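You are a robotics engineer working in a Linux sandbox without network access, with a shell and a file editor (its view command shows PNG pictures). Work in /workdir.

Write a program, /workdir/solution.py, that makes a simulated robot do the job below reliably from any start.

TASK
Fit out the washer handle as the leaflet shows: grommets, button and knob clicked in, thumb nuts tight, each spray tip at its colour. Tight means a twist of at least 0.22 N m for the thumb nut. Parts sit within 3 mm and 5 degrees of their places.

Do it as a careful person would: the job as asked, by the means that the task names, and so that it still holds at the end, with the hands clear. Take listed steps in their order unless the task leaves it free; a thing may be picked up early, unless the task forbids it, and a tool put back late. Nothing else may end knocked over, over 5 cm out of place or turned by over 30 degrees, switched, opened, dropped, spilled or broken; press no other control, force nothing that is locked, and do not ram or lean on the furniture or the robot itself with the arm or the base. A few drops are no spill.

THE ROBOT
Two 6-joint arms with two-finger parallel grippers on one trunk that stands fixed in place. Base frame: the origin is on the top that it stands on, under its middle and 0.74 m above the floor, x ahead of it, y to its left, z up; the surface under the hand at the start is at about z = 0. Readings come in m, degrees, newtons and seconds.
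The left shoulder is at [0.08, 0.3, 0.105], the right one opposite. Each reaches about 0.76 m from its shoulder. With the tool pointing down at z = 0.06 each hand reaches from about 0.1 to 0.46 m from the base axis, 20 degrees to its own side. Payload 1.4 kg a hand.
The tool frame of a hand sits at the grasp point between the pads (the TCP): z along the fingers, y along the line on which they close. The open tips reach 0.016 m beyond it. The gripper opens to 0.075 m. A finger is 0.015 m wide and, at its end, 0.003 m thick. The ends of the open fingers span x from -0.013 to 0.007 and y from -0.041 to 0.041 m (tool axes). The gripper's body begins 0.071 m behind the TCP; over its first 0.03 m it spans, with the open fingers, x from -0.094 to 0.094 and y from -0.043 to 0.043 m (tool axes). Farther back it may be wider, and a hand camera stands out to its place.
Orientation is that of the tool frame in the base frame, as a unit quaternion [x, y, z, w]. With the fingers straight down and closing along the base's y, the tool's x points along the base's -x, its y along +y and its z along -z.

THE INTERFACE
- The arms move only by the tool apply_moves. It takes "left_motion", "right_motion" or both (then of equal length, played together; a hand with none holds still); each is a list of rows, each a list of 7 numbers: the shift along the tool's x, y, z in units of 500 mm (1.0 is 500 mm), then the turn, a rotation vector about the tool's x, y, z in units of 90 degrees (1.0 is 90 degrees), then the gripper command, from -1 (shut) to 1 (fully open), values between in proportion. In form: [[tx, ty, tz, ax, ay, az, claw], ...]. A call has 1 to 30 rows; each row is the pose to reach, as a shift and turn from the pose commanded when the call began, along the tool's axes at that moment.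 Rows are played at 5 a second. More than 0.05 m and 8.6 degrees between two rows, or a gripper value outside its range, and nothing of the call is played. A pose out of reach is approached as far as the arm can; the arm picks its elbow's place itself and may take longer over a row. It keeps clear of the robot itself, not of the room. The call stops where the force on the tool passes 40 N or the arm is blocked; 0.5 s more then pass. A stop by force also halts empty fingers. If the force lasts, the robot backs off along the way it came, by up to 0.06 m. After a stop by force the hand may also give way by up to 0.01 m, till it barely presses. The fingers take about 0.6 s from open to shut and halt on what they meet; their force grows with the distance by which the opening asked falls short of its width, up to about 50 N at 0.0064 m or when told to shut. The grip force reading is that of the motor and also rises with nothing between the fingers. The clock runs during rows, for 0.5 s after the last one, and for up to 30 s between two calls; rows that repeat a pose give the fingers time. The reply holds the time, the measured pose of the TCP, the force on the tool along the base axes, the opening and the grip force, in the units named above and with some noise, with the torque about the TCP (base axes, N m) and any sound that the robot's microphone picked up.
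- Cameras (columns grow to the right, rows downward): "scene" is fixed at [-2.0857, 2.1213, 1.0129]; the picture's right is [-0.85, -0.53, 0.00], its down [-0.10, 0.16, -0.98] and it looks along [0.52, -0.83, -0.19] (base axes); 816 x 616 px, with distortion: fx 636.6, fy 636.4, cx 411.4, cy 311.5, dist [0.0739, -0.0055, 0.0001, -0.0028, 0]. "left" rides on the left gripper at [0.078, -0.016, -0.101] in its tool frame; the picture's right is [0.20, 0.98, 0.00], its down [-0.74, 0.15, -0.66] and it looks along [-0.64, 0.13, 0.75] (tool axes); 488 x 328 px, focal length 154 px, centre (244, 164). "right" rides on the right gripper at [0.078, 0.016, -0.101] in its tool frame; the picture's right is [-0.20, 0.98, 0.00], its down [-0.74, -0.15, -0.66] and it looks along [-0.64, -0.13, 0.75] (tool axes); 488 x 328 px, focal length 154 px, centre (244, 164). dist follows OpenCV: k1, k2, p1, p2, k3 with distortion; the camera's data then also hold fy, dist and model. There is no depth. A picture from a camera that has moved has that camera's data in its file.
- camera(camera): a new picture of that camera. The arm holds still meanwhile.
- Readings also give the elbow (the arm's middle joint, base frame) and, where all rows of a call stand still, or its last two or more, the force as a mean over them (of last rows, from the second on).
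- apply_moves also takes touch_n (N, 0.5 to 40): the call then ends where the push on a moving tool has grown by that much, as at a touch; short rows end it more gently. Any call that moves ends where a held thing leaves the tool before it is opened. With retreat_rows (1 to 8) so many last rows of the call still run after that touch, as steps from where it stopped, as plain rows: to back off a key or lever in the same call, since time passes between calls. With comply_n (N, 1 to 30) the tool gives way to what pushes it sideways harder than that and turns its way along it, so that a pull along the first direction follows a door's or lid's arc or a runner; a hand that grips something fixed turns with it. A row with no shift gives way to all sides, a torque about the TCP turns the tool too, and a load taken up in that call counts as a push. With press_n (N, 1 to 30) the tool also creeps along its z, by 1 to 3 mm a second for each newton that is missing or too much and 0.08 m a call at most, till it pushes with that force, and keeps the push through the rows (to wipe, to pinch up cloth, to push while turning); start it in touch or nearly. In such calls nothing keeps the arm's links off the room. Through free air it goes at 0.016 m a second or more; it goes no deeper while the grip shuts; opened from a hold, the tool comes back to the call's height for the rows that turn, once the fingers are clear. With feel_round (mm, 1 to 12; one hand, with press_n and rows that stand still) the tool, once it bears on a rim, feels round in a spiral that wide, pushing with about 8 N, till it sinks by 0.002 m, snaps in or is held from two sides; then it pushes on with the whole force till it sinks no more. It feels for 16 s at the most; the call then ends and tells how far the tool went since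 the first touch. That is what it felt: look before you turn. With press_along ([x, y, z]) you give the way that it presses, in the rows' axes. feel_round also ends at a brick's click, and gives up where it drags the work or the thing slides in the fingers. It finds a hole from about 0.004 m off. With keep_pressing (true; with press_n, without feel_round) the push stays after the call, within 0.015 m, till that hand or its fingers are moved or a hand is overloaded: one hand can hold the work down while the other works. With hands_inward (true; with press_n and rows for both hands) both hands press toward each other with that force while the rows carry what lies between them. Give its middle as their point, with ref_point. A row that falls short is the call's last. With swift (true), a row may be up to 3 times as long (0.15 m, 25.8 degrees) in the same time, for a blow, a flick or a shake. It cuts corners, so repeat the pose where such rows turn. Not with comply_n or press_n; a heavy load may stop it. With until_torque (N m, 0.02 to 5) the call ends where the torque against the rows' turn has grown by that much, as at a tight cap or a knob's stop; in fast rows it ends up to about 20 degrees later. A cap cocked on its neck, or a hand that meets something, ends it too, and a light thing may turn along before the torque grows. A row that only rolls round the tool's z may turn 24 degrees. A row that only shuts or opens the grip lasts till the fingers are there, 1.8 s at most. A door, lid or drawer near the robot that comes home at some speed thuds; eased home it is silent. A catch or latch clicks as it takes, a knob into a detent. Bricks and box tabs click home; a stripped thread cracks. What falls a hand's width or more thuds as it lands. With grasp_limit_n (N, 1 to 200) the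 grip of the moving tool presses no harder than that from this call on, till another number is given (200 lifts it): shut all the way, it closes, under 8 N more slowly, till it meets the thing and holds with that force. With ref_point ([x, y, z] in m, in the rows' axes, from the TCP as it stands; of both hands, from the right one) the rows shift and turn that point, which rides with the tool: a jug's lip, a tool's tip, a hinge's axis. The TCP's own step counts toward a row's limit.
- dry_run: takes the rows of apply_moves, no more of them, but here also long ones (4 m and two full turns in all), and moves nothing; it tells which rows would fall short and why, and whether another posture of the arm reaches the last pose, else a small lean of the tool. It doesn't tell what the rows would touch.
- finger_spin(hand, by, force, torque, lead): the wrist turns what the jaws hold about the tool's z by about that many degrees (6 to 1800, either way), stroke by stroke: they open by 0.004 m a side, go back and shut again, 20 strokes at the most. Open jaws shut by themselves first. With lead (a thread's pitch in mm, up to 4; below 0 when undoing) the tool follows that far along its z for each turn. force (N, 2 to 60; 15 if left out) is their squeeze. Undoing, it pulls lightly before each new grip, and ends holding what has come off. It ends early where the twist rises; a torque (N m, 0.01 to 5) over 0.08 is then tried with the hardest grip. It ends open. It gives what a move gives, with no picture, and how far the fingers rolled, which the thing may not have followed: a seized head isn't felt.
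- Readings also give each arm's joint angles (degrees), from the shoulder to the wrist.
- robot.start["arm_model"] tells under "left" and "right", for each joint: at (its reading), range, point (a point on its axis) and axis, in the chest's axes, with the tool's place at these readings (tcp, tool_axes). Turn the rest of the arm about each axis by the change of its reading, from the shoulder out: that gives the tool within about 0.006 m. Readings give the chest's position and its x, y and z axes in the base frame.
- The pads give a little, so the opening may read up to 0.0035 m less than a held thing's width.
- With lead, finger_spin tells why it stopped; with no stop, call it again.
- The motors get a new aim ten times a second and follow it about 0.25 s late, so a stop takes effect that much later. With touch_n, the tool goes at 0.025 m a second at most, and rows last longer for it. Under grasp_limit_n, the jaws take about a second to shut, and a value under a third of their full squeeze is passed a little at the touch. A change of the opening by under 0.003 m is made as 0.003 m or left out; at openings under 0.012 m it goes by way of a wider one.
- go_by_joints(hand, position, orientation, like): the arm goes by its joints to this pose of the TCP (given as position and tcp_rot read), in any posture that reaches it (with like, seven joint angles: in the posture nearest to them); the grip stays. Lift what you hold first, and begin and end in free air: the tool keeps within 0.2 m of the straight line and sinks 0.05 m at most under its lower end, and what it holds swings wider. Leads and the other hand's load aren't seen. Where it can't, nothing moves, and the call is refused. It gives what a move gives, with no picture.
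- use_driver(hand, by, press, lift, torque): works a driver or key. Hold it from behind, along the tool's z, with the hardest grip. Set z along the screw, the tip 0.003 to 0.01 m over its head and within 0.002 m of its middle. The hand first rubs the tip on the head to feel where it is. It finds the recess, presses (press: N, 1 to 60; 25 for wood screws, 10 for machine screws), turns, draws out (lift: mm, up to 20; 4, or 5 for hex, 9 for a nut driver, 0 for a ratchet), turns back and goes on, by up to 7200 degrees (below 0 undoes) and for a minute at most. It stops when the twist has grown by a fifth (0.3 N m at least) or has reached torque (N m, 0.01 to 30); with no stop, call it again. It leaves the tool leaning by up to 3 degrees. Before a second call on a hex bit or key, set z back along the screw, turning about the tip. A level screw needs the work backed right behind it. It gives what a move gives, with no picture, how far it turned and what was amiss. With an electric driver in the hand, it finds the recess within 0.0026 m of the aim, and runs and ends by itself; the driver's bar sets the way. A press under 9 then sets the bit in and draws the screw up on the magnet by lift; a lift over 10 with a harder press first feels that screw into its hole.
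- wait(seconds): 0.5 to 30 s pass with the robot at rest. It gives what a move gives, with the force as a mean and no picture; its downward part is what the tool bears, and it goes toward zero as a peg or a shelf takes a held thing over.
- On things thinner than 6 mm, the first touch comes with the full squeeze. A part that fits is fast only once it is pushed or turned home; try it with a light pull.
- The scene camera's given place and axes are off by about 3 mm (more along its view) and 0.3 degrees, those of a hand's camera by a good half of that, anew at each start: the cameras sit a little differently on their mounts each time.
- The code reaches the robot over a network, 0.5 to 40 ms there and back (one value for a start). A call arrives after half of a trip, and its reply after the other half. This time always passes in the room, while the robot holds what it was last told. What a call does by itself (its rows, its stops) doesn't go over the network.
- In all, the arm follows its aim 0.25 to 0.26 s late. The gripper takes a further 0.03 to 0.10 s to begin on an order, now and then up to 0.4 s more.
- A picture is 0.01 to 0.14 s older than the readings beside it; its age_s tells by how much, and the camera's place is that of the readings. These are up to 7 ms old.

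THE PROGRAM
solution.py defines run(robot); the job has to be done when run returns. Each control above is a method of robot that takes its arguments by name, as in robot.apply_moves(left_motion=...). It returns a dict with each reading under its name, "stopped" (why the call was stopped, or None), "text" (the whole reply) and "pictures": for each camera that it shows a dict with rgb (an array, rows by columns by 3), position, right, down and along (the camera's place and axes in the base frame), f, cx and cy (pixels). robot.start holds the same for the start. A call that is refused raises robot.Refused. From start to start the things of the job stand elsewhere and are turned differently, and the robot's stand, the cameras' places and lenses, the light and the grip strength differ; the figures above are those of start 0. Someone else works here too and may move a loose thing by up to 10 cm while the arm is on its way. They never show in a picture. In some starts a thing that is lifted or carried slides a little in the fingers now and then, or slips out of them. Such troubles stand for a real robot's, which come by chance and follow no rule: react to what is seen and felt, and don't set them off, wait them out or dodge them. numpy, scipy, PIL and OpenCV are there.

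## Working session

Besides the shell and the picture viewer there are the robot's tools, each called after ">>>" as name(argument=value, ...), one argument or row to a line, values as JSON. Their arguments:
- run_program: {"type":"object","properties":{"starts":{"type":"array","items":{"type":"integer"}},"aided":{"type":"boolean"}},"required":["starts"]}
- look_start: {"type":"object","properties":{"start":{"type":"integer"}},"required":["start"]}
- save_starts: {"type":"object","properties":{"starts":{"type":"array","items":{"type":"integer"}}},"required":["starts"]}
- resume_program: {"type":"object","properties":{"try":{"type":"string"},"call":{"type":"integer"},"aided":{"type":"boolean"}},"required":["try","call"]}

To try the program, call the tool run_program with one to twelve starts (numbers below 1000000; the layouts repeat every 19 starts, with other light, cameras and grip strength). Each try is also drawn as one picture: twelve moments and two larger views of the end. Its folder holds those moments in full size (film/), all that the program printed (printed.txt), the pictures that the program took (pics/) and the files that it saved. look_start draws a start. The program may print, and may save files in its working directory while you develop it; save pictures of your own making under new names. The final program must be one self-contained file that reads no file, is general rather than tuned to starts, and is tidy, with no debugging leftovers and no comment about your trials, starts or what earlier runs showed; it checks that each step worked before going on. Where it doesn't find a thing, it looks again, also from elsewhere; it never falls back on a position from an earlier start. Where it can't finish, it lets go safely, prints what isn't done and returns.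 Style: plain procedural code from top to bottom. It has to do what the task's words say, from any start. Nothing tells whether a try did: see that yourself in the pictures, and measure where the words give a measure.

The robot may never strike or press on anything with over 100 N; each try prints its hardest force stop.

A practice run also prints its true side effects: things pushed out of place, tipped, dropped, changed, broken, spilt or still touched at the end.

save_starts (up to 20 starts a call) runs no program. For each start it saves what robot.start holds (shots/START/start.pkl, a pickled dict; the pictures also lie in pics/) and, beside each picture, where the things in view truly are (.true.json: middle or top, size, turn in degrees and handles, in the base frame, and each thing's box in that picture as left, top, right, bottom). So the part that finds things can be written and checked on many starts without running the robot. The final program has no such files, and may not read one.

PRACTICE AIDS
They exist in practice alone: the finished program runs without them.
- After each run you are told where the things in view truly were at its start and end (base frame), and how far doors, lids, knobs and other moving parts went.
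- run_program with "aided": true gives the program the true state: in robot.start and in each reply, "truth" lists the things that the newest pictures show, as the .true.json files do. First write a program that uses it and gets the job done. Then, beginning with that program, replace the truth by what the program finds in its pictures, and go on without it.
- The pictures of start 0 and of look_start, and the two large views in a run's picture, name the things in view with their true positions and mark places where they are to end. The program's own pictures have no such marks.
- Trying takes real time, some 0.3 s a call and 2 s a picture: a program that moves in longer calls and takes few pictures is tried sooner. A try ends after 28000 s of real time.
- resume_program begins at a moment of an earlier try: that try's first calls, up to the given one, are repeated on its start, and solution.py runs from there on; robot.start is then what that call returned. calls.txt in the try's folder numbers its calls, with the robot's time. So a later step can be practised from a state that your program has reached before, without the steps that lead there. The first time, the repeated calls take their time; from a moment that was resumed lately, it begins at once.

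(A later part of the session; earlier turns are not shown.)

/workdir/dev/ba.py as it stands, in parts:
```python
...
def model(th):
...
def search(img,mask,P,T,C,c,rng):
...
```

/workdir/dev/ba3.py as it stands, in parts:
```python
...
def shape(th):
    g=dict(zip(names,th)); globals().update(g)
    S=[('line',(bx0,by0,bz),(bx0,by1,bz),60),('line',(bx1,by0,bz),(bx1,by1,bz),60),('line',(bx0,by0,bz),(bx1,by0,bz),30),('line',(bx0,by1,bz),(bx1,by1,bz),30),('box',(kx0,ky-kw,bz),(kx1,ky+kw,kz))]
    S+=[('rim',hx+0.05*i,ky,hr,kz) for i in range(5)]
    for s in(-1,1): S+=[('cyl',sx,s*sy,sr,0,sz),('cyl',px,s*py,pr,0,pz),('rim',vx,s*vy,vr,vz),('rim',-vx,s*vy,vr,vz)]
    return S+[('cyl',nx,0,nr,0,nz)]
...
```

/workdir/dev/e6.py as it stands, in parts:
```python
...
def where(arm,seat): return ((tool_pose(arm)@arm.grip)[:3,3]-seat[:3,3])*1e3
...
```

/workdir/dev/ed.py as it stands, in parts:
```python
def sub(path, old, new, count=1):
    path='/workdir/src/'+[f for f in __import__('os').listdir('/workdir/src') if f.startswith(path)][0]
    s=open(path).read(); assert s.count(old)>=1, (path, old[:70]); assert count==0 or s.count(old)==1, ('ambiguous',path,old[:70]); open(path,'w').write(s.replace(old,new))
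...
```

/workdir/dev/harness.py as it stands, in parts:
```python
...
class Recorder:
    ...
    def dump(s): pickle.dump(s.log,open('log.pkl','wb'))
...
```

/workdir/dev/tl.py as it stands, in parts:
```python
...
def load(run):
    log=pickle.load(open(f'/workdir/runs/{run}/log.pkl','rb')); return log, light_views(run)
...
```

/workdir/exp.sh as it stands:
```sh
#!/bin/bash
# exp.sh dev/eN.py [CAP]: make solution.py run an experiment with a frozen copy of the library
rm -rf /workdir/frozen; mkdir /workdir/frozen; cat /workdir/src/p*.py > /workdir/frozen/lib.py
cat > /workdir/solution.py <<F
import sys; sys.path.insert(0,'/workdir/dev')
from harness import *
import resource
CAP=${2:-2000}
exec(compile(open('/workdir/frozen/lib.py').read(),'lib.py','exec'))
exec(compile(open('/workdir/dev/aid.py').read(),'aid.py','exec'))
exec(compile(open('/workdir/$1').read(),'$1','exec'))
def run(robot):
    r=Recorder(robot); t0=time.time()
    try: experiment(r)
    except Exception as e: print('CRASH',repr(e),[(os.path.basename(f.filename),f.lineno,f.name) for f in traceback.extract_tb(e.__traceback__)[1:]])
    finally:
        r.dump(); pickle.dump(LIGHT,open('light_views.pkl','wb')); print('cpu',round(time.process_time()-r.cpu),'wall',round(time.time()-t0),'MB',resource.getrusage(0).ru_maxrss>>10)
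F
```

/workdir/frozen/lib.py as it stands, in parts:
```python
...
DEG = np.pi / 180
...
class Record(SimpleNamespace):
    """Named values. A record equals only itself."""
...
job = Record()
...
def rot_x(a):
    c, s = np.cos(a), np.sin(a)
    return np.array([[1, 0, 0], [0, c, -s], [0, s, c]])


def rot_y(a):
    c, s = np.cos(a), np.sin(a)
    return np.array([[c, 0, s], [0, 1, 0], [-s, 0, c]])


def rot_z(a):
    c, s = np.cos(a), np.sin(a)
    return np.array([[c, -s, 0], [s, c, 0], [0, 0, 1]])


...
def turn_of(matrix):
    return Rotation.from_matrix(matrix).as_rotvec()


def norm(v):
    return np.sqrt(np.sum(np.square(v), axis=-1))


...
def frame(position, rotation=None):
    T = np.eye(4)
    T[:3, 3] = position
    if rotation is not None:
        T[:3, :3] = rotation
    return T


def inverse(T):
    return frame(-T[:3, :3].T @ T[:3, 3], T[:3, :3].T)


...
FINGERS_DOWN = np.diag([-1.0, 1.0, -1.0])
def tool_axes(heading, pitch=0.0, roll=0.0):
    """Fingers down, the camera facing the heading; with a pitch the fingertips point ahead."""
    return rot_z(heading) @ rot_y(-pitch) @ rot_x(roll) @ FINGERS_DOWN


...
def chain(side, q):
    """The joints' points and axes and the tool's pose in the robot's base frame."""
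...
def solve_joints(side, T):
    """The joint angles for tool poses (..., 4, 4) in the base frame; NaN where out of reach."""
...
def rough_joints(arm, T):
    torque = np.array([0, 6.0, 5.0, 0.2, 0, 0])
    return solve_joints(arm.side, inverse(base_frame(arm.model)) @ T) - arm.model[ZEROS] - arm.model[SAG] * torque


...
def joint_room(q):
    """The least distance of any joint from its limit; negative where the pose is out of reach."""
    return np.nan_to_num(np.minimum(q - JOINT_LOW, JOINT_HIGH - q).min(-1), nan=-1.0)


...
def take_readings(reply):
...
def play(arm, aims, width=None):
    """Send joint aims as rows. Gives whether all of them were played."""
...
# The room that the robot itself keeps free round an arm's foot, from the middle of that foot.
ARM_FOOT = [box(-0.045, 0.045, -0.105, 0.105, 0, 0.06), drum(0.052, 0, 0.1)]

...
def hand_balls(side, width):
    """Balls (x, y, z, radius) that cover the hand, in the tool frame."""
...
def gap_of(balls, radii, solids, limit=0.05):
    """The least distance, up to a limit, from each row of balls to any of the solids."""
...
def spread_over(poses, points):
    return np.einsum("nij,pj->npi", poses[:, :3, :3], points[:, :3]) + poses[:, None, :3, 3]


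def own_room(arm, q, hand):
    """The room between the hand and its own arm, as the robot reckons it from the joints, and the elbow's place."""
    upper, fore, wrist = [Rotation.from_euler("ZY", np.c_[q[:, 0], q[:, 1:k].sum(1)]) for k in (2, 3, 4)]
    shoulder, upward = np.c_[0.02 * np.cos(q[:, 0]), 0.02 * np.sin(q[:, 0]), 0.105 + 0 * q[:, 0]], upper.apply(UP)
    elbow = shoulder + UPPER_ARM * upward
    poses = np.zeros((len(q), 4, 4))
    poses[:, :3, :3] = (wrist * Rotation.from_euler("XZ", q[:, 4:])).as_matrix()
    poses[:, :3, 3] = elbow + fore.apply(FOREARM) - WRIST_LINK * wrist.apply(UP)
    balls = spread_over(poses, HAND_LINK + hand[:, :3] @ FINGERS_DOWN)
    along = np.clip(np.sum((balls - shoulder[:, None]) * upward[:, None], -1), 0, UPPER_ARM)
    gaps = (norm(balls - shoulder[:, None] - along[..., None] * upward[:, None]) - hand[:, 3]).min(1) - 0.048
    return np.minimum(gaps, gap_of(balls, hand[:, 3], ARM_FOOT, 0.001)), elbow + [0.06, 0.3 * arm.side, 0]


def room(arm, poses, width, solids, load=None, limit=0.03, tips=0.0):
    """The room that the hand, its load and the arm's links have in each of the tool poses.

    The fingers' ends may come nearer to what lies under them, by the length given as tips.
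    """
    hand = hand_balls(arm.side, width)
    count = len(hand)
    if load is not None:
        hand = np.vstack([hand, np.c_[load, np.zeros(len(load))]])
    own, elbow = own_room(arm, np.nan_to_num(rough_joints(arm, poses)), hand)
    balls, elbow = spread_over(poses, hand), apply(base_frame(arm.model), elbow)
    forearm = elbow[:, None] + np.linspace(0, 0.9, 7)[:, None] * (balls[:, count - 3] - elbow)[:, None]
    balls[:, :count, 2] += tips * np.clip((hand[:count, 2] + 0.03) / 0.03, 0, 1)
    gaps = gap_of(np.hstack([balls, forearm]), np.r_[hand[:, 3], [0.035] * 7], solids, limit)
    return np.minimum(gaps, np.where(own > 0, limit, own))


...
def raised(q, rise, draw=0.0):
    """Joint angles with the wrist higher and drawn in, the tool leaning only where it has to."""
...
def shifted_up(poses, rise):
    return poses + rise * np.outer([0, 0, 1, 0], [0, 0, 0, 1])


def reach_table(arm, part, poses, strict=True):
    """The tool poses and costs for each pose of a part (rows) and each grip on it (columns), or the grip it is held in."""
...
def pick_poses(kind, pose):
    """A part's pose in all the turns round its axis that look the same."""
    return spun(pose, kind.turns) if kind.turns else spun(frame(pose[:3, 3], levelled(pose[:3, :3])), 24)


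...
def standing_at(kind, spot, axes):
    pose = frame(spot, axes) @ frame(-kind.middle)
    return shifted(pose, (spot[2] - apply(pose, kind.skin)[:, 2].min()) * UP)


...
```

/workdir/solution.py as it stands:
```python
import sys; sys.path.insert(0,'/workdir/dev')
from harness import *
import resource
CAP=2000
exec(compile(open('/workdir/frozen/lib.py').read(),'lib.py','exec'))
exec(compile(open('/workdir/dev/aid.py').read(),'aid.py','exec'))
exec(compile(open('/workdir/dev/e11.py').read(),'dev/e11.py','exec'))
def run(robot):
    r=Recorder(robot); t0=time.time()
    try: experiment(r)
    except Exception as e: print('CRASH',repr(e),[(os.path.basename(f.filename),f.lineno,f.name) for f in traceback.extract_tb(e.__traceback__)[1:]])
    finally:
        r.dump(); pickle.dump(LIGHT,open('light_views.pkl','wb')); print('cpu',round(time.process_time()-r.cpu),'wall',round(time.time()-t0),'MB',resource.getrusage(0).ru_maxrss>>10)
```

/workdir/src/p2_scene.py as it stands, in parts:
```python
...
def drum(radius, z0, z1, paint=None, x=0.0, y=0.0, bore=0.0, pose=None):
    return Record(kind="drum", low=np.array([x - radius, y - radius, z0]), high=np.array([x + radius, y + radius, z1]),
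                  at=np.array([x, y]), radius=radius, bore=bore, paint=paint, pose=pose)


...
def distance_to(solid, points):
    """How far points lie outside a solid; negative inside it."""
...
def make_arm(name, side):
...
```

```bash
cd /workdir; cat > dev/e12.py <<'E'
import re
def experiment(robot):
    job.robot, job.heard, job.shaken = robot, [], False
    job.left, job.right = job.arms = make_arm("left", 1), make_arm("right", -1)
    take_readings(robot.start)
    for a in job.arms: a.aim=a.q
    seed=int(os.getcwd().split('start')[1]); rnd=np.random.default_rng(seed); R=[]; t0=time.time()
    arm=job.arms[seed%2]; s=arm.side; other=job.arms[1-seed%2]
    q=solve_joints(-s,frame([0.24,-0.5*s,0.17],tool_axes(-25*DEG*s,12*DEG))); play(other,[raised(other.q,0.06),q,q])
    for width in (0.034,0.045,0.034):
        q=solve_joints(s,frame([0.33,0.3*s,0.14],tool_axes(0))); play(arm,[q,q,q],width); n=0
        while n<260 and time.time()-t0<560:
            b=rnd.uniform(-100,100)*DEG; z=rnd.choice([rnd.uniform(0.015,0.045),rnd.uniform(0.045,0.16)])
            axes=rot_z(b)@rot_y(-rnd.uniform(-50,30)*DEG)@rot_x(rnd.uniform(-25,25)*DEG)@rot_z(rnd.uniform(-110,110)*DEG)@FINGERS_DOWN
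            rs=np.r_[0.29,np.arange(0.2,0.055,-0.005)][:30]
            P=np.array([frame([0.06+r*np.cos(b),0.3*s+r*np.sin(b),z],axes) for r in rs])
            ok=joint_room(solve_joints(s,P))>1*DEG; m=len(ok) if ok.all() else np.argmin(ok)
            if m<14: continue
            P=P[:m]; S=inverse(chain(s,arm.aim)[2])
            rows=[np.r_[(S@T)[:3,3]/0.5,turn_of((S@T)[:3,:3])/(np.pi/2),arm.claw].tolist() for T in P]
            try: r=robot.r.dry_run(**{arm.name+'_motion':rows})
            except robot.Refused as e: continue
            R.append((s,width,P.astype('f4'),r['text'])); n+=1
    pickle.dump(R,open('dry.pkl','wb')); print(len(R))
E
./exp.sh dev/e12.py
```

```text
(no output)
```

>>> run_program(
  starts=[17,16],
  aided=true,
)

```text
start 17: the program ran to its end; ended at 19 s after 786 calls; force stops 0; side effects: none; picture: runs/024_start17/film.png
truly, at the start (base frame, m): washer handle middle [0.339, 0.09, 0.037], turned -90.0 degrees; spray tip middle [0.332, -0.293, 0.023], turned -179.0 degrees; spray tip middle [0.423, -0.279, 0.029], turned -74.0 degrees; spray tip middle [0.376, -0.293, 0.029], turned -41.0 degrees; hose hook middle [0.202, 0.484, 0.04], turned -95.0 degrees; gun holder middle [0.437, 0.411, 0.038], turned -30.0 degrees; grommet middle [0.361, -0.219, 0.02], turned -80.0 degrees; grommet middle [0.387, -0.162, 0.02], turned 75.0 degrees; grommet middle [0.455, -0.17, 0.02], turned -90.0 degrees; thumb nut middle [0.19, 0.372, 0.021], turned -29.0 degrees; thumb nut middle [0.29, 0.43, 0.021], turned -90.0 degrees; stop button middle [0.34, 0.44, 0.024], turned -55.0 degrees; soap knob middle [0.4, 0.509, 0.021], turned -159.0 degrees; orange t-shirt middle [0.616, -0.284, 0.046], its own corners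 (two of the hem, then the upper outer ends) [[0.518, -0.241, 0.002], [0.55, -0.26, 0.001], [0.52, -0.324, 0.03], [0.52, -0.309, 0.004]], the middle of its top edge [0.675, -0.305, 0.079], 12% lying open; handle board middle [0.335, 0.09, 0.016], turned -90.0 degrees; handle panel leaflet middle [0.617, 0.105, 0.133], turned -90.0 degrees
truly, at the end (base frame, m): washer handle middle [0.339, 0.09, 0.037], turned -90.0 degrees; spray tip middle [0.332, -0.293, 0.023], turned -179.0 degrees; spray tip middle [0.423, -0.279, 0.029], turned -74.0 degrees; spray tip middle [0.376, -0.293, 0.029], turned -41.0 degrees; spray tip middle [0.26, -0.25, 0.033], turned -90.0 degrees; hose hook middle [0.202, 0.484, 0.04], turned -95.0 degrees; gun holder middle [0.437, 0.411, 0.038], turned -30.0 degrees; tip cleaner middle [0.282, -0.205, 0.033], turned 84.0 degrees; grommet middle [0.275, -0.17, 0.02], turned -90.0 degrees; grommet middle [0.361, -0.219, 0.02], turned -80.0 degrees; grommet middle [0.387, -0.162, 0.02], turned 75.0 degrees; grommet middle [0.455, -0.17, 0.02], turned -90.0 degrees; thumb nut middle [0.19, 0.372, 0.021], turned -29.0 degrees; thumb nut middle [0.29, 0.43, 0.021], turned -90.0 degrees; stop button middle [0.34, 0.44, 0.024], turned -55.0 degrees; soap knob middle [0.4, 0.509, 0.021], turned -159.0 degrees
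780
cpu 3 wall 409 MB 90

start 16: the program ran to its end; ended at 19 s after 786 calls; force stops 0; side effects: none; picture: runs/024_start16/film.png
truly, at the start (base frame, m): washer handle middle [0.339, 0.09, 0.037], turned -90.0 degrees; spray tip middle [0.316, -0.28, 0.029], turned 70.0 degrees; spray tip middle [0.41, -0.25, 0.033], turned -90.0 degrees; spray tip middle [0.124, -0.25, 0.017], turned 75.0 degrees; spray tip middle [0.36, -0.25, 0.033], turned -90.0 degrees; spray tip middle [0.26, -0.25, 0.033], turned -90.0 degrees; hose hook middle [0.152, 0.487, 0.028], turned 0.0 degrees; gun holder middle [0.383, 0.35, 0.038], turned -90.0 degrees; tip cleaner middle [0.347, -0.215, 0.033], turned -2.0 degrees; grommet middle [0.147, -0.125, 0.008], turned 152.0 degrees; grommet middle [0.278, -0.191, 0.02], turned -149.0 degrees; grommet middle [0.335, -0.17, 0.02], turned -90.0 degrees; grommet middle [0.422, -0.195, 0.02], turned -179.0 degrees; grommet middle [0.473, -0.177, 0.02], turned 138.0 degrees; thumb nut middle [0.29, 0.43, 0.021], turned -90.0 degrees; stop button middle [0.318, 0.495, 0.024], turned 133.0 degrees
truly, at the end (base frame, m): washer handle middle [0.339, 0.09, 0.037], turned -90.0 degrees; spray tip middle [0.316, -0.28, 0.029], turned 70.0 degrees; spray tip middle [0.41, -0.25, 0.033], turned -90.0 degrees; spray tip middle [0.124, -0.25, 0.017], turned 75.0 degrees; spray tip middle [0.36, -0.25, 0.033], turned -90.0 degrees; spray tip middle [0.26, -0.25, 0.033], turned -90.0 degrees; hose hook middle [0.152, 0.487, 0.028], turned 0.0 degrees; gun holder middle [0.383, 0.35, 0.038], turned -90.0 degrees; tip cleaner middle [0.347, -0.215, 0.033], turned -2.0 degrees; grommet middle [0.147, -0.125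, 0.008], turned 152.0 degrees; grommet middle [0.278, -0.191, 0.02], turned -149.0 degrees; grommet middle [0.335, -0.17, 0.02], turned -90.0 degrees; grommet middle [0.422, -0.195, 0.02], turned -179.0 degrees; grommet middle [0.473, -0.177, 0.02], turned 138.0 degrees; thumb nut middle [0.29, 0.43, 0.021], turned -90.0 degrees; stop button middle [0.318, 0.495, 0.024], turned 133.0 degrees
780
cpu 3 wall 377 MB 90
```

```bash
cd /workdir/dev; cat > r5.py <<'E'
exec(open('tl.py').read())
from collections import Counter
D=[];C=Counter()
for run in ('024_start16','024_start17'):
    for s,w,P,t in pickle.load(open(f'../runs/{run}/dry.pkl','rb')):
        m=re.search(r'row (\d+): ([^;]*)',t); k=int(m[1])-1 if m else len(P); C[(m[2] if m else 'ok', k if k<2 else '+')]+=1
        if m and 'body' not in m[2] or k==0: continue
        P=P.astype(float); D.append(Record(s=s,w=w,P=P,q=solve_joints(s,P),k=k,hit=bool(m)))
if __name__=='__main__':
  print(C,len(D))
  g=[]
  for d in D:
    if d.hit and d.k>1:
        arm=job.arms[d.s<0]; own=own_room(arm,d.q[d.k-1:d.k+1],hand_balls(d.s,d.w))[0]; g.append(own)
  g=np.array(g)*1e3; print(len(g),np.percentile(g[:,0],[0,5,25,50,75,95,100]),np.percentile(g[:,1],[0,5,25,50,75,95,100]))
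E
python r5.py
```

```text
Counter({("the arm would meet the robot's body", '+'): 1200, ('ok', '+'): 184, ("the arm would meet the robot's body", 0): 117, ('joint 6 at its end (1 is at the shoulder)', 0): 36, ("the arm would meet the robot's body", 1): 23}) 1407
1200 [-32.8771 -24.5574 -13.0236  -3.3176   0.062    1.       1.    ] [-36.4962 -27.7904 -16.0729  -6.7607  -3.8263  -0.0332   1.    ]
```

```bash
cd /workdir/dev; cat > r6.py <<'E'
exec(open('r5.py').read().split("if __name__")[0])
def geom(d,idx):
    q=d.q[idx]; hand=hand_balls(d.s,d.w)
    upper=Rotation.from_euler("ZY",np.c_[q[:,0],q[:,1]]); shoulder=np.c_[0.02*np.cos(q[:,0]),0.02*np.sin(q[:,0]),0.105+0*q[:,0]]
    balls=spread_over(d.P[idx],hand)-[0.06,0.3*d.s,0]
    loc=np.einsum('nji,npj->npi',upper.as_matrix(),balls-shoulder[:,None])
    return hand,balls,loc
def groups(hand):
    n=len(hand); g=np.zeros(n,int); g[hand[:,2]<-0.02]=1; g[hand[:,2]<-0.045]=2; g[n-19:n-10]=3; g[n-10:n-6]=4; g[n-6:n-2]=5; g[n-2]=6; g[n-1]=7; return g
N=['tips','mid','root','body','camcorn','wrist','cam','bracket']
def table(d,idx):
    hand,balls,loc=geom(d,idx); g=groups(hand)
    along=np.clip(loc[...,2],0,UPPER_ARM); up=norm(loc-along[...,None]*UP)-hand[:,3]
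    parts=[up]+[distance_to(s,balls)-hand[:,3] for s in ARM_FOOT]
    return np.array([[p[:,g==k].min(1) for k in range(8)] for p in parts]).transpose(2,0,1)
if __name__=='__main__':
  OK=np.vstack([table(d,np.arange(d.k)) for d in D])*1e3; BAD=np.vstack([table(d,np.array([d.k])) for d in D if d.hit and d.k>1])*1e3
  print(N); 
  for p in (0,0.1,0.5): print(np.percentile(OK,p,axis=0).round(1))
  thr=np.percentile(OK,0.05,axis=0); ex=(BAD-thr).reshape(len(BAD),-1); print(np.percentile(ex.min(1),[0,5,25,50,75,90,95,100]).round(1)); print(np.bincount(ex.argmin(1),minlength=24).reshape(3,8))
  for j in range(24):
    e=ex.min(1)[ex.argmin(1)==j]
    if len(e)>5: print(j//8,N[j%8],len(e),np.percentile(e,[5,50,90,100]).round(1))
E
python r6.py
```

```text
['tips', 'mid', 'root', 'body', 'camcorn', 'wrist', 'cam', 'bracket']
[[ 45.   44.   43.   38.2  15.1  41.3  27.3  43.7]
 [-14.7  -9.3  -7.8  -9.2 -21.   17.  -17.1  27. ]
 [-18.   -1.9   0.1  -1.9 -21.6  10.2  -7.2   7.7]]
[[48.2 46.8 45.5 45.2 17.7 51.4 30.5 51.8]
 [-9.5 -5.  -2.2  1.9 -9.3 24.4 -1.3 34.9]
 [-2.3  8.6  8.6  9.2 -5.2 23.7  3.4 21.4]]
[[53.4 49.5 47.8 48.5 21.9 60.9 33.7 59. ]
 [-5.1 -1.8  3.  10.5  3.3 36.5 12.5 43.8]
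 [ 8.9 14.5 13.2 15.2  0.3 33.5 10.3 31. ]]
[-17.7  -5.1  -2.    0.7   4.5   7.9   9.7  47.6]
[[ 43  76 197  71 115  17 140  21]
 [161 135  33   7   0   2   1   1]
 [  6   8  36   9  50   3  59   9]]
0 tips 43 [-5.7 -3.4 -1.6  0.4]
0 mid 76 [-5.1 -2.3  0.1  5. ]
0 root 197 [-4.7 -0.8  2.8  7.9]
0 body 71 [-4.9  0.   3.3 10.4]
0 camcorn 115 [-3.   6.1 10.5 14.6]
0 wrist 17 [-11.3  -2.6   0.9   2.3]
0 cam 140 [-3.1  5.  10.3 15.5]
0 bracket 21 [-4.4  1.1  5.2 11.4]
1 tips 161 [-3.9  3.8 10.3 47.6]
1 mid 135 [-3.3  1.5  7.2 10. ]
1 root 33 [-2.6  1.3  5.2  7. ]
1 body 7 [-9.5 -4.8 -0.8  0.6]
2 tips 6 [-11.2  -4.8   1.9   5.2]
2 mid 8 [-10.1  -2.4   0.1   2.6]
2 root 36 [-6.6 -0.3  2.   3.4]
2 body 9 [-12.7  -5.1   0.7   3.3]
2 camcorn 50 [-5.3  3.   7.  13.5]
2 cam 59 [-4.5  2.7  6.7 11.8]
2 bracket 9 [-11.9  -4.4  -1.4   2.4]
```

```bash
cd /workdir/dev; cat > r7.py <<'E'
exec(open('r6.py').read().split("if __name__=='__main__':\n  OK")[0])
from scipy.optimize import least_squares
S=[]
for d in D:
    if d.hit and d.k>1: S+= [(d,d.k-1,1),(d,d.k,-1)]
    elif not d.hit: S+=[(d,d.k-1,1)]
    if d.k>6: S+=[(d,d.k-5,1)]
lab=np.array([s[2] for s in S]); side=np.array([s[0].s for s in S]); W=np.array([s[0].w for s in S])
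P=np.array([s[0].P[s[1]] for s in S]); q=np.array([s[0].q[s[1]] for s in S]); P[:,1,3]-=0.3*side; P[:,0,3]-=0.06
U=Rotation.from_euler("ZY",np.c_[q[:,0],q[:,1]]).as_matrix(); sh=np.c_[0.02*np.cos(q[:,0]),0.02*np.sin(q[:,0]),0.105+0*q[:,0]]
H=np.array([hand_balls(s,w) for s,w in zip(side,W)]); g=groups(H[0]); keep=(g<4)|(g==5); H=H[:,keep]; g=g[keep]
names='ur ux0 ux1 uy fx fy fz dr dz cx cy cz cr c2x c2y c2z c2r body wrist fing'.split()
x0=np.array([30,-15,15,15,42,100,55,45,100,88,-18,-110,12,40,-10,-115,10,0,0,0.])
def gaps(x,full=False):
    p=dict(zip(names,x/1e3)); n=len(P)
    cam=np.stack([np.c_[np.full(n,p[a+'x']),p[a+'y']*side,np.full(n,p[a+'z']),np.full(n,p[a+'r'])] for a in ('c','c2')],1)
    h=np.concatenate([H,cam],1); r=h[...,3]+np.r_[(g==3)*p['body']+(g==5)*p['wrist']+(g==2)*p['fing'],0,0]
    B=np.einsum('nij,npj->npi',P[:,:3,:3],h[...,:3])+P[:,None,:3,3]; L=np.einsum('nji,npj->npi',U,B-sh[:,None])
    a=distance_to(box(p['ux0'],p['ux1'],-p['uy'],p['uy'],0,UPPER_ARM),L)-p['ur']-r
    b=distance_to(box(-p['fx'],p['fx'],-p['fy'],p['fy'],-1,p['fz']),B)-r
    c=distance_to(drum(p['dr'],0,p['dz']),B)-r
    A=np.stack([a,b,c],1)*1e3
    return A if full else A.min((1,2))
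def res(x):
    G=gaps(x); return np.r_[np.maximum(-lab*G+0.5,0),(x-x0)*0.03]
f=least_squares(res,x0,loss='soft_l1',f_scale=2,diff_step=None,max_nfev=40,x_scale=5.0)
print(dict(zip(names,f.x.round(1)))); G=gaps(f.x)
print('ok ',np.percentile(G[lab>0],[0,0.5,2,5,10,25]).round(1)); print('bad',np.percentile(G[lab<0],[100,99.5,98,95,90,75,50]).round(1))
A=gaps(f.x,True)[lab<0]; k=A.reshape(len(A),-1).argmin(1); gg=np.r_[g,6,7]; print(Counter(zip((k//A.shape[2]).tolist(),[N[j] for j in gg[k%A.shape[2]]])))
E
time python r7.py
```

```text
{'ur': np.float64(43.5), 'ux0': np.float64(-15.0), 'ux1': np.float64(3.2), 'uy': np.float64(-0.5), 'fx': np.float64(34.8), 'fy': np.float64(104.1), 'fz': np.float64(61.4), 'dr': np.float64(33.3), 'dz': np.float64(98.5), 'cx': np.float64(82.9), 'cy': np.float64(-20.1), 'cz': np.float64(-119.7), 'cr': np.float64(14.6), 'c2x': np.float64(61.7), 'c2y': np.float64(-13.2), 'c2z': np.float64(-114.8), 'c2r': np.float64(16.6), 'body': np.float64(-0.4), 'wrist': np.float64(-3.7), 'fing': np.float64(0.4)}
ok  [-11.7  -7.   -4.4  -2.4  -0.7   2.4]
bad [40.8  6.3  4.7  3.5  2.2  0.4 -1.6]
Counter({(0, 'cam'): 363, (0, 'root'): 210, (1, 'tips'): 187, (0, 'body'): 133, (1, 'mid'): 118, (0, 'bracket'): 58, (0, 'mid'): 53, (1, 'root'): 32, (0, 'tips'): 29, (1, 'body'): 9, (0, 'wrist'): 7, (1, 'cam'): 1})
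real	2m43.997s
user	2m40.460s
sys	0m5.085s
```

```bash
cd /workdir/dev; cat > r8.py <<'E'
exec(open('r7.py').read().split("H=np.array([hand_balls")[0])
H=np.array([hand_balls(s,w) for s,w in zip(side,W)])
def gaps(xmax,R,fx,fy=0.106,fz=0.063):
    h=H.copy(); h[...,0]=np.minimum(h[...,0],xmax); r=h[...,3]
    B=np.einsum('nij,npj->npi',P[:,:3,:3],h[...,:3])+P[:,None,:3,3]; L=np.einsum('nji,npj->npi',U,B-sh[:,None])
    a=distance_to(box(0,0,0,0,0,UPPER_ARM),L)-R-r; b=distance_to(box(-fx,fx,-fy,fy,-1,fz),B)-r
    return a.min(1)*1e3,b.min(1)*1e3
for xmax in (0.072,0.076,0.08,0.084):
  for R,fx in ((0.048,0.037),(0.05,0.039)):
    a,b=gaps(xmax,R,fx); G=np.minimum(a,b)
    print(xmax,R,fx,'bad up',np.percentile(G[(lab<0)&(a<b)],[99.5,98,90,50,10]).round(1),'foot',np.percentile(G[(lab<0)&(a>b)],[99.5,98,90,50,10]).round(1),'ok',np.percentile(G[lab>0],[0.5,2,10]).round(1))
E
python r8.py
```

```text
0.072 0.048 0.037 bad up [  8.2   6.5   3.2  -4.6 -13.8] foot [ 6.3  4.1  0.7 -3.1 -8. ] ok [-16.6 -13.4  -4.8]
0.072 0.05 0.039 bad up [  6.2   4.5   1.3  -6.5 -15.8] foot [ 5.   2.4  0.1 -4.  -8.8] ok [-18.6 -15.4  -6.4]
0.076 0.048 0.037 bad up [  4.8   3.3   0.3  -5.1 -14.8] foot [ 5.5  3.8  0.6 -3.2 -8. ] ok [-17.4 -14.2  -5.8]
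0.076 0.05 0.039 bad up [  2.9   1.4  -1.7  -7.  -16.7] foot [ 5.   2.4  0.1 -4.1 -8.7] ok [-19.4 -16.2  -7.6]
0.08 0.048 0.037 bad up [  4.1   1.   -1.6  -5.4 -15.9] foot [ 5.5  3.2  0.6 -3.2 -8.1] ok [-19.5 -15.1  -6.9]
0.08 0.05 0.039 bad up [  2.5  -1.   -3.4  -7.4 -17.9] foot [ 5.   2.4  0.1 -4.2 -9. ] ok [-21.5 -17.1  -8.7]
0.084 0.048 0.037 bad up [  3.9   0.6  -2.3  -6.3 -17.2] foot [ 5.5  3.2  0.6 -3.2 -8.4] ok [-21.  -16.8  -8.6]
0.084 0.05 0.039 bad up [  2.6  -1.4  -4.1  -8.3 -19.1] foot [ 5.1  2.4  0.1 -4.1 -9.1] ok [-23.  -18.8 -10.3]
```

```bash
cd /workdir/dev; sed -i 's/h=H.copy(); h/h=H[:,H[0,:,0]<0.09].copy(); h/; s/for xmax in .*/for xmax in (0.08,0.084,0.088):/; s/for R,fx in .*/for R,fx in ((0.048,0.039),(0.05,0.041)):/' r8.py; python r8.py
```

```text
0.08 0.048 0.039 bad up [  3.6   1.   -1.4  -4.8 -11.2] foot [ 4.6  2.7  0.1 -3.9 -8.7] ok [-12.6 -10.1  -4.2]
0.08 0.05 0.041 bad up [  1.6  -1.1  -3.4  -6.7 -13.2] foot [ 4.6  1.8 -0.2 -4.8 -9.7] ok [-14.5 -12.1  -5.8]
0.084 0.048 0.039 bad up [  3.8   0.3  -2.1  -5.6 -13.2] foot [ 4.6  2.7  0.1 -3.9 -8.7] ok [-15.1 -12.5  -5.2]
0.084 0.05 0.041 bad up [  2.3  -1.7  -4.   -7.6 -15.2] foot [ 4.6  1.8 -0.2 -4.6 -9.4] ok [-17.1 -14.5  -7. ]
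0.088 0.048 0.039 bad up [  4.3   0.6  -2.2  -6.2 -15.1] foot [ 4.7  2.8  0.2 -3.8 -8.6] ok [-18.  -15.5  -6.8]
0.088 0.05 0.041 bad up [  2.5  -1.3  -4.1  -8.2 -17. ] foot [ 4.7  1.8 -0.2 -4.6 -9.4] ok [-20.  -17.5  -8.7]
```

```bash
cd /workdir/dev; cat ed.py; cat > /tmp/e.py <<'E'
from ed import *
sub('p3','ARM_FOOT = [box(-0.045, 0.045, -0.105, 0.105, 0, 0.06), drum(0.052, 0, 0.1)]','ARM_FOOT = box(-0.04, 0.04, -0.106, 0.106, -0.1, 0.063)')
sub('p3','''    balls = spread_over(poses, HAND_LINK + hand[:, :3] @ FINGERS_DOWN)
''','''    hand = np.minimum(hand[hand[:, 0] < 0.09], [0.08, 1, 1, 1])
    balls = spread_over(poses, HAND_LINK + hand[:, :3] @ FINGERS_DOWN)
''')
sub('p3','''    gaps = (norm(balls - shoulder[:, None] - along[..., None] * upward[:, None]) - hand[:, 3]).min(1) - 0.048
    return np.minimum(gaps, gap_of(balls, hand[:, 3], ARM_FOOT, 0.001)), elbow + [0.06, 0.3 * arm.side, 0]
''','''    gaps = np.minimum(norm(balls - shoulder[:, None] - along[..., None] * upward[:, None]) - 0.049, distance_to(ARM_FOOT, balls))
    return (gaps - hand[:, 3]).min(1), elbow + [0.06, 0.3 * arm.side, 0]
''')
sub('p3','return np.minimum(gaps, np.where(own > 0, limit, own))','return np.minimum(gaps, 2 * own)')
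E
cp /tmp/e.py _e.py; python _e.py; cat > r9.py <<'E'
exec(open('tl.py').read())
arm=job.right; arm.model[:]=0; arm.mean[:]=0; job.parts=[]; kind=TIPS[0]
def surroundings(a,p=None): return [BENCH]
for flip in (0,1):
 print('flip',flip)
 for y in (-0.4,-0.35,-0.3,-0.25,-0.2):
  out=[]
  for x in (0.115,0.125,0.135,0.145,0.155,0.165):
    pose=standing_at(kind,np.array([x,y,0]),rot_x(np.pi*flip)); part=Record(kind=kind,pose=pose)
    tools,costs=reach_table(arm,part,pick_poses(kind,pose)); ok=np.isfinite(costs); T=tools[ok]; c=costs[ok]; hand=hand_balls(-1,0.035)
    if not len(T): out.append('      -       '); continue
    o=lambda T:own_room(arm,np.nan_to_num(rough_joints(arm,T)),hand)[0]
    o0=o(T); ov=np.minimum(o0,o(shifted_up(T,0.04))); Tz=T.copy(); Tz[:,:3,3]-=0.04*T[:,:3,2]; oz=np.minimum(o0,o(Tz))
    out.append('%4.1f %2.0f %2.0f %2.0f '%(c.min(),o0.max()*1e3,ov.max()*1e3,oz.max()*1e3))
  print(y,'|'.join(out))
E
python r9.py
```

```text
def sub(path, old, new, count=1):
    path='/workdir/src/'+[f for f in __import__('os').listdir('/workdir/src') if f.startswith(path)][0]
    s=open(path).read(); assert s.count(old)>=1, (path, old[:70]); assert count==0 or s.count(old)==1, ('ambiguous',path,old[:70]); open(path,'w').write(s.replace(old,new))
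def between(path, first, last, new):
    path='/workdir/src/'+[f for f in __import__('os').listdir('/workdir/src') if f.startswith(path)][0]
    s=open(path).read(); a=s.index(first); b=s.index(last,a+1) if last else len(s); open(path,'w').write(s[:a]+new+s[b:])
flip 0
-0.4  0.5  8  8  8 | 0.4 14 14 14 | 0.3 23 23 23 | 0.3 29 29 29 | 0.3 38 38 38 | 0.3 45 44 45 
-0.35       -       | 2.5  4  4  4 | 0.5 11 11 11 | 0.5 19 19 19 | 0.4 28 28 28 | 0.4 37 37 37 
-0.3       -       | 2.7  3 -10  3 | 1.4 11  3 11 | 0.7 18 11 18 | 0.5 26 20 26 | 0.4 34 28 34 
-0.25  1.8  5  3  5 | 1.1 13  9 13 | 0.7 19 15 19 | 0.5 29 23 29 | 0.4 35 29 35 | 0.4 41 38 41 
-0.2  0.4 10 10 10 | 0.3 18 18 18 | 0.4 28 28 28 | 0.3 38 38 38 | 0.3 48 48 48 | 0.3 54 54 54 
flip 1
-0.4  0.5 10  8 10 | 0.4 13 13 13 | 0.4 23 23 23 | 0.3 29 29 29 | 0.3 39 38 39 | 0.3 44 44 44 
-0.35       -       | 1.4  1  1  1 | 0.6 10 10 10 | 0.4 19 19 19 | 0.4 28 28 28 | 0.4 37 37 37 
-0.3       -       | 2.2  3 -7  3 | 1.2 11  5 11 | 0.6 18 12 18 | 0.5 26 20 26 | 0.4 34 28 34 
-0.25  1.5  6  3  6 | 0.9 13 11 13 | 0.6 19 18 19 | 0.4 29 23 29 | 0.4 35 31 35 | 0.4 41 40 41 
-0.2  0.4 10 10 10 | 0.4 18 18 18 | 0.4 28 28 28 | 0.3 38 38 38 | 0.3 48 48 48 | 0.3 56 54 56 
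```

```bash
cd /workdir; head -c 5000 runs/022_start36/notes.txt; echo; echo ......; grep -h "pop" runs/022_start2[469]/notes.txt runs/022_start35/notes.txt | cut -c1-700; grep -h "STOP" runs/022_start26/notes.txt | cut -c1-900
```

```text
#72 v24 UNFIT 161 0.45 UNFIT 19 0.37 UNFIT 20 0.57 UNFIT 1 0.20 UNFIT 27 0.17 UNFIT 132 0.43 stock 24 missing []
#81 v27 UNFIT 16 0.14 pick grommet left 3.1 lean22 0.26 [1.4 -3.2 0.2] UNFIT 28 0.25 UNFIT 31 0.24 examine grommet 0.80 [-35.3 -263.1 20.0] t0
#100 v32 UNFIT 47 0.32 pick grommet left 3.0 lean24 0.81 [0.5 -2.3 0.0] e [-0.4 1.0 0.4] w23.5 UNFIT 41 0.36 grip 0.69 [0.0 -2.3 0.2] UNFIT 45 0.32 hand 0.62 hand 0.69 hand 0.54 [0.2 0.2 0.8] 0 enter [-0.7 0.8 -4.4] t0.7 2:0.9
#114 v34 seen1 0.44 [-0.1 -0.0 2.4] t1 push 5:7.2 11:-1.1 16:-1.8 20:-6.0 24:-16.9
#131 v36 seen1 0.35 [0.0 0.0 3.7] t1 push 5:-0.8 11:-0.7 16:-1.6 20:-4.3 24:-6.5 28:-7.3
#149 v38 seen1 0.49 [-0.1 0.0 1.1] t1 push 5:8.0 11:-0.5 16:-1.4 20:-3.3 24:-7.1 28:-7.6
#150 v39 seen1 0.57 [-0.1 0.0 -0.2] t1
#150 v39 == grommet True 259
#187 v46 pick grommet right 4.5 lean32 0.89 [0.4 0.3 -0.1] e [-1.0 0.6 0.3] w23.2 grip 0.75 [0.6 -0.3 0.0] hand 0.77 hand 0.61 hand 0.76 enter [1.6 -0.2 -1.7] t2.3 hand 0.75 hand 0.68 enter [0.4 0.4 -4.8] t1.4 2:-1.5
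#203 v48 seen1 0.86 [0.0 -0.0 1.0] t0 push 5:2.9 11:-1.2 16:-2.6 snap
#203 v48 == grommet True 319
#232 v53 pick grommet right 3.0 lean24 0.87 [-0.0 0.4 -0.1] e [-0.3 0.6 1.2] w24.1 grip 0.81 [0.5 -0.1 -0.0] STOP stopped in row 1 (right hand): the held thing left the tool; the commanded pose is now the measured one hand 0.68 hand 0.60 [-0.2 0.1 -0.9] 0 hand 0.71 enter [-0.4 -0.9 -5.5] t0.9 2:-1.6
#244 v55 seen1 0.88 [0.0 0.0 1.2] t0 push 5:-0.9 11:-2.5 16:-6.0 snap
#244 v55 == grommet True 363
#271 v62 pick grommet right 2.0 lean17 0.83 [0.1 0.7 -0.1] e [0.4 0.9 1.0] w23.5 grip 0.80 [1.1 -0.3 -0.0] hand 0.79 hand 0.70 hand 0.73 enter [0.5 0.6 -2.4] t1.2 hand 0.69 [0.2 0.0 0.6] 0 hand 0.58 enter [0.5 0.7 -2.8] t1.4 2:-1.8
#286 v64 seen1 0.89 [-0.0 -0.1 0.5] t0 push 5:-1.2 11:-0.9 16:-3.0 snap
#286 v64 == grommet True 405
#291 v66 examine grommet 0.83 [46.0 -309.1 19.1] t0
#312 v71 pick grommet right 1.6 lean8 0.83 [-0.2 0.3 -0.1] e [-1.0 0.3 0.4] w22.7 grip 0.73 [0.9 -0.6 -0.0] hand 0.75 hand 0.74 hand 0.80 enter [0.4 0.4 -2.6] t0.6 2:-1.1
#322 v73 seen1 0.84 [-0.0 0.1 0.6] t1 push 5:-0.6 11:-1.6 16:-2.8 snap
#322 v73 == grommet True 445
#327 v75 UNFIT 22 0.92 UNFIT 19 0.76 examine stop button 0.71 [22.5 348.9 23.7] t0
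#416 v97 pick stop button left 0.9 lean0 0.43 [1.0 -0.4 0.1] e [-0.6 2.1 -0.4] w25.2 UNFIT 21 1.00 grip 0.68 [0.1 0.4 0.0] hand 0.56 hand 0.61 enter [-0.9 0.7 -2.3] t1.9 hand 0.59 urged [-0.7 0.8 -2.4] hand 0.45 hand 0.60 enter [-2.0 1.1 -2.1] t2.6 hand 0.63 urged [-1.9 1.3 -2.2] hand 0.52 hand 0.60 enter [-0.3 0.1 -2.5] t1.8 hand 0.64 urged [-0.2 0.2 -2.6] hand 0.52 hand 0.69 enter [-0.9 2.1 -1.8] t2.9 hand 0.64 urged [-0.8 2.0 -2.0] hand 0.60 hand 0.62 [0.2 0.0 0.6] 0 enter [-1.8 -0.1 -2.2] t1.6 hand 0.65 urged [-1.7 0.1 -2.4] hand 0.55 [0.3 -0.0 0.7] 0 STOP stopped in row 2 (left hand): the force on the tool passed its limit at 40 N (the readings are from after the stop); the commanded pose is now the mea hand 0.65 [0.3 0.2 0.6] 0 enter [-3.7 1.1 -1.9] t2.2 hand 0.56 [0.3 0.3 0.6] 0 urged [-3.3 1.4 -2.2] hand 0.59 [0.2 0.1 0.6] 0 hand 0.65 [0.3 0.2 0.7] 0 enter [1.7 -0.2 -6.9] t1.8 4:3.2
#422 v100 realign 3 [-0.8 0.5] -0.28
#433 v104 seen2 0.74 [0.0 0.1 1.6] t1 push snap
#433 v104 == stop button True 546
#437 v106 UNFIT 7 0.64 UNFIT 14 0.67 examine soap knob 0.89 [84.7 418.5 21.3] t0
#463 v110 pick soap knob left 1.1 lean8 0.78 [0.8 -1.1 -0.0] e [-1.1 -0.3 0.3] w28.8 UNFIT 10 0.50 grip 0.80 [1.4 1.4 0.1] hand 0.79 [-0.1 0.2 -0.8] 0 hand 0.65 enter [0.8 0.0 -7.9] t1.4 4:-1.2 9:-0.7 13:-1.5 snap
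#463 v110 == soap knob True 582
#489 v115 pick hose hook left 0.9 lean1 0.89 [1.3 -0.2 -0.1] e [-0.2 0.3 0.5] w31.1 grip 0.93 [0.9 0.2 0.1] hand 0.81 hand 0.76 enter [-1.3 0.7 -7.8] t2.0 4:1.7 hand 0.80
#490 v116 seen1 0.82 [-0.8 0.9 -0.5] t1
#490 v116 == hose hook True 609
#528 v125 pick gun holder left 2.0 lean16 0.81 [-0.3 0.2 0.4] e [-0.7 -0.2 0.2] w43.1 UNFIT 24 0.86 grip 0.89 [0.4 1.2 0.3] UNFIT 103 0.31 hand 0.86 [-0.1 -0.1 0.7] 0 hand 0.87 [-0.1 -0.1 0.8] 1 enter [-1.7 -1.3 -0.4] t0.9 UNFIT 114 0.35 hand 0.86 [-0.2 -0.1 0.7] 0 hand 0.85 [-0.1 -0.0 1.0] 1 enter [-3.0 -1.4 -0.7] t0.9 hand 0.86 [-0.2 -0.0 0.9] 1 hand 0.85 [-0.2 -0.1 0.9] 1 enter [0.6 1.2 -6.1] t2.3 4:-1.1 hand 0.77 [-0.2 0.2 1.0] 1
#529 v126 seen1 0.79 [-0.9 0.5 0.8] t1
#529 v126 == gun holder True 646
#552 v130 pick thumb nut left 0.8 lean0 0.91 [0.3 0.1 0.0] e [-0.4 -0.7 -0.1] w32.5 UNFIT 25 0.78 grip 0.82 [-0.0 0.9 0.0] hand 0.75 hand 0.49 enter [-1.0 0.1 -6.9] t1.9 4:0.2
#652 v136 seen1 0.55 [-0.0 0.1 5.6] t1 strokes left 2.4 -320 120 -0.04 -0.03 -0.08 -0.06 -0.04 -0.02 -0.03 -0.03 -0.02 -0.07 -0.02 -0.02 -0.10 -0.01 -0.03 -0.00 -0.01 0.03 0.53 free -0.04
#659 v139 realign 3 [0.3 -0.3] 0.09
#659 v139 == thumb nut True 884
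#681 v144 pick thumb nut left 1.0 lean8 0.89 [2.5 0.2 0.0] e [-0.5 -0.3 0.9] w32.5 grip 0.78 [-0.4 0.7 0.0] hand 0.68 hand 0.66 enter [0.7 0.0 -2.1] t1.9 hand 0.74 urged [-0.1 -0.0 -7.4] 4:-0.2
#784
......
#292 v67 pick stop button left 0.9 lean0 0.63 [-0.3 -0.0 0.1] e [-0.5 0.3 0.3] w25.1 UNFIT 23 1.00 grip 0.70 [0.3 0.2 0.0] hand 0.60 hand 0.60 enter [-0.0 0.2 -10.0] t1.8 4:-0.4 snap pop snap
#879 v161 pick green spray tip left 2.6 lean24 0.83 [1.5 -0.6 0.2] e [-0.8 0.6 -0.3] w19.7 grip 0.45 [-0.3 0.1 -0.1] hand 0.50 hand 0.32 enter [1.6 -0.8 -1.9] t0.4 hand 0.48 [-1.5 0.9 -7.4] 15 SLIP urged [-6.9 3.4 -22.6] 4:-3.6 8:-1.8 pop
#1065 v197 pick yellow spray tip right 4.4 lean32 0.92 [-0.6 -0.4 0.3] e [-0.6 0.4 -0.4] w19.0 grip 0.51 [0.4 -0.2 0.0] hand 0.52 hand 0.52 enter [2.0 0.8 -0.8] t1.3 hand 0.54 hand 0.39 enter [0.0 0.4 -3.6] t1.4 hand 0.54 [-0.8 -2.4 -1.6] 15 SLIP urged [-2.9 -7.1 -17.0] 4:-0.8 8:-2.9 pop
#305 v75 pick stop button left 0.8 lean0 0.62 [-0.2 -0.1 0.1] e [-0.1 0.4 -0.0] w24.8 grip 0.71 [0.3 0.6 0.0] hand 0.61 hand 0.70 enter [-1.0 -0.3 -9.9] t3.1 4:0.4 snap pop
#312 v77 seen1 0.51 [0.0 -0.1 1.3] t1 push snap pop snap
#873 v165 pick red spray tip right 7.1 lean40 0.81 [0.7 -0.6 -0.1] e [-0.9 -0.5 -0.5] w19.5 UNFIT 52 0.32 grip 0.66 [-0.1 -0.9 -0.1] UNFIT 45 0.30 hand 0.58 hand 0.57 [-0.9 -1.2 -2.3] 14 SLIP enter [-3.6 -5.0 -10.7] t14.7 4:-1.4 8:-2.0 pop
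#322 v71 pick grommet right 1.2 lean8 0.84 [-0.4 1.6 -0.0] e [-0.7 0.9 1.0] w23.5 grip 0.77 [1.1 1.3 0.0] STOP stopped in row 2 (right hand): the held thing left the tool; the commanded pose is now the measured one hand 0.73 hand 0.82 hand 0.85 enter [0.1 0.8 -4.1] t1.3 2:-2.3
#464 v103 pick stop button left 0.9 lean0 0.57 [-1.0 2.1 -0.1] e [-0.3 0.4 -0.2] w25.4 grip 0.73 [0.5 -0.3 0.0] hand 0.71 STOP stopped in row 2 (left hand): the force on the tool passed its limit at 40 N (the readings are from after the stop); the commanded pose is now the mea hand 0.72 enter [-1.4 0.1 -7.9] t2.0 4:1.6
#1073 v199 pick green spray tip right 3.3 lean16 0.58 [-0.6 0.4 -0.0] STOP right hand out of reach, approached as far as the arm can: row 1 (row 1: the arm would meet the robot's body; short by 0.006 m and 1.0 degrees) e [-0.1 -1.8 31.0]
```

```bash
cd /workdir/dev; cat > hd.py <<'E'
exec(open('tl.py').read())
for run in sys.argv[1:]:
    log=pickle.load(open(f'/workdir/runs/{run}/log.pkl','rb')); out=[]
    for i,(n,k,r) in enumerate(log):
        h=re.findall(r'heard: (.*)',r.get('text',''))
        if h: out.append(f'{i}:{h[0]}')
    print(run,' | '.join(out))
E
python hd.py $(cd ../runs; ls -d 022*); grep -A3 -h "^#879 " ../runs/022_start24/notes.txt | cut -c1-600;  grep -A3 -h "^#1065 " ../runs/022_start2*/notes.txt | cut -c1-600; grep -A3 -h "^#873 " ../runs/022_start*/notes.txt | cut -c1-600
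```

```text
022_start20 112:snap | 151:snap | 185:snap | 242:snap | 306:snap | 366:snap | 415:snap
022_start22 126:snap | 174:snap | 224:snap | 264:snap | 299:snap | 332:snap | 362:snap
022_start24 111:snap | 146:snap | 199:snap | 233:snap | 262:snap | 284:snap | 286:pop | 287:snap | 312:snap | 872:pop
022_start26 113:snap | 190:snap | 241:snap | 290:snap | 329:snap | 480:snap | 511:snap | 1058:pop
022_start27 108:snap | 149:snap | 198:snap | 235:snap | 395:snap | 414:snap | 447:snap
022_start29 104:snap | 138:snap | 189:snap | 220:snap | 257:snap | 297:snap | 299:pop | 309:snap | 353:snap
022_start33 108:snap | 149:snap | 209:snap | 248:snap | 289:snap | 316:snap | 405:snap
022_start35 98:snap | 134:snap | 303:snap | 373:snap | 429:snap | 448:snap | 481:snap | 866:pop
022_start36 200:snap | 241:snap | 283:snap | 319:snap | 430:snap | 458:snap
022_start38 94:snap | 129:snap | 162:snap | 193:snap | 306:snap | 405:snap | 446:snap
#879 v161 pick green spray tip left 2.6 lean24 0.83 [1.5 -0.6 0.2] e [-0.8 0.6 -0.3] w19.7 grip 0.45 [-0.3 0.1 -0.1] hand 0.50 hand 0.32 enter [1.6 -0.8 -1.9] t0.4 hand 0.48 [-1.5 0.9 -7.4] 15 SLIP urged [-6.9 3.4 -22.6] 4:-3.6 8:-1.8 pop
#880 v162 seen1 0.69 [0.0 0.2 1.8] t2
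#880 v162 == green spray tip True 1262
#910 v167 pick white spray tip right 2.0 lean16 0.64 [0.2 -0.4 -0.0] e [0.9 -0.6 0.4] w19.2 grip 0.77 [0.6 0.1 0.0] hand 0.81 hand 0.56 enter [0.8 -0.5 -2.3] t2.0 hand 0.61 urged [-0.1 -0.9 -16.1] 4:-1.0 8:-0.4
#1065 v197 pick yellow spray tip right 4.4 lean32 0.92 [-0.6 -0.4 0.3] e [-0.6 0.4 -0.4] w19.0 grip 0.51 [0.4 -0.2 0.0] hand 0.52 hand 0.52 enter [2.0 0.8 -0.8] t1.3 hand 0.54 hand 0.39 enter [0.0 0.4 -3.6] t1.4 hand 0.54 [-0.8 -2.4 -1.6] 15 SLIP urged [-2.9 -7.1 -17.0] 4:-0.8 8:-2.9 pop
#1066 v198 seen1 0.82 [0.0 0.0 1.4] t1
#1066 v198 == yellow spray tip True 1456
#1073 v199 pick green spray tip right 3.3 lean16 0.58 [-0.6 0.4 -0.0] STOP right hand out of reach, approached as far as the arm can: row 1 (row 1: the arm would meet the robot's body; short by 0.006 m and 1.0 degrees) e [-0.1 -1.8 31.0]
#873 v165 pick red spray tip right 7.1 lean40 0.81 [0.7 -0.6 -0.1] e [-0.9 -0.5 -0.5] w19.5 UNFIT 52 0.32 grip 0.66 [-0.1 -0.9 -0.1] UNFIT 45 0.30 hand 0.58 hand 0.57 [-0.9 -1.2 -2.3] 14 SLIP enter [-3.6 -5.0 -10.7] t14.7 4:-1.4 8:-2.0 pop
#880 v168 seen1 0.72 [0.5 0.2 1.9] t2 seen2 0.77 [0.0 0.0 0.1] t1
#880 v168 == red spray tip True 1243
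#907 v172 pick yellow spray tip right 4.5 lean32 0.91 [0.0 -0.1 0.2] e [0.2 0.0 0.5] w19.3 grip 0.38 [-0.2 -0.1 -0.0] UNFIT 47 0.28 hand 0.55 hand 0.33 enter [-0.8 -0.1 -7.6] t1.3 4:-1.8 8:-1.1
```

```bash
cd /workdir/dev; cat te.py show.py; python - <<'E'
import pickle,glob,re
from collections import Counter
C=Counter()
for f in glob.glob('/workdir/runs/0[12]*/log.pkl'):
    try: log=pickle.load(open(f,'rb'))
    except Exception as e: continue
    for n,k,r in log:
        for h in re.findall(r'heard: (.*)',r.get('text','')): C[n,h]+=1
print(C)
E
```

```text
exec(open('tl.py').read())
pat=sys.argv[1]
for run in sys.argv[2:]:
    log,V=load(run); W=work_of(log); line=''
    for v in V:
        for tag,name,T in getattr(v,'fits',[]):
            if pat not in name or tag not in('pick','grip','hand'): continue
            k=KINDS[name]; at=apply(T,k.middle); p,tl=true_near(log,v.call,W,name,at)
            if tag=='pick':
                if line: print(line[:330])
                line=f'{run[9:]} v{v.k} {name[:3]} {v.name[0]} L{np.arccos(-v.tool[2,2])/DEG:.0f}'
            if p is None: line+=' ?'; continue
            s=unit((at-v.pose[:3,3])*[1,1,0]); e=(at-p)*1e3
            line+=f' {tag[0]}({e@s:.1f} {e@cross(UP,s):.1f} {e[2]:.1f}'+(f' t{tilt_of(T)/DEG:.0f}/{tl}' if tl>2 or tilt_of(T)>3*DEG else '')+')'
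    print(line[:330])
from harness import *; library(globals())
KINDS={k.name:k for k in TIPS+[CLEANER,GROMMET,NUT,BUTTON,KNOB,HOOK,HOLDER]}
def tiles(run,lo,hi,tags=None,n=170):
    ims=[];L=[]
    for v in light_views(run)[lo:hi+1]:
        for tag,name,T in getattr(v,'fits',[]):
            if tags and tag not in tags and name not in tags: continue
            loaded(v); k=KINDS[name]; c=apply(T,k.middle)
            p,d=project(v,c); r=max(int((k.radius*1.25+0.012)*v.f/d),12); x,y=np.rint(p).astype(int); s=n/(2*r)
            M=np.array([[-s,0,n/2+s*x],[0,-s,n/2+s*y]],float); im=cv2.warpAffine(v.image,M,(n,n),flags=cv2.INTER_CUBIC); im=(255*(np.clip(im[...,::-1],0,255)/255)**0.65).astype('u1').copy()
            e,_=outline(v,k,T,FIXTURE); P=project(v,apply(T,e[::2,:3]))[0]@M[:,:2].T+M[:,2]; dots(im,(P-0.5).round().astype(int)); ims.append(im); L.append(f'{run.split("start")[1]}:{v.k} {tag}'); v.image=None
    return ims,L
if __name__=='__main__':
    ims=[];L=[]
    for a in sys.argv[1:]:
        run,r,*tags=a.split(':'); a,b=tiles(run,*map(int,r.split('-')),tags); ims+=a; L+=b
    mont(ims[:54],'/tmp/m.png',9,labels=L)
Counter({('apply_moves', 'snap'): 133, ('apply_moves', 'pop'): 8, ('apply_moves', 'thud'): 2, ('apply_moves', 'thud, thud, thud'): 1})
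```

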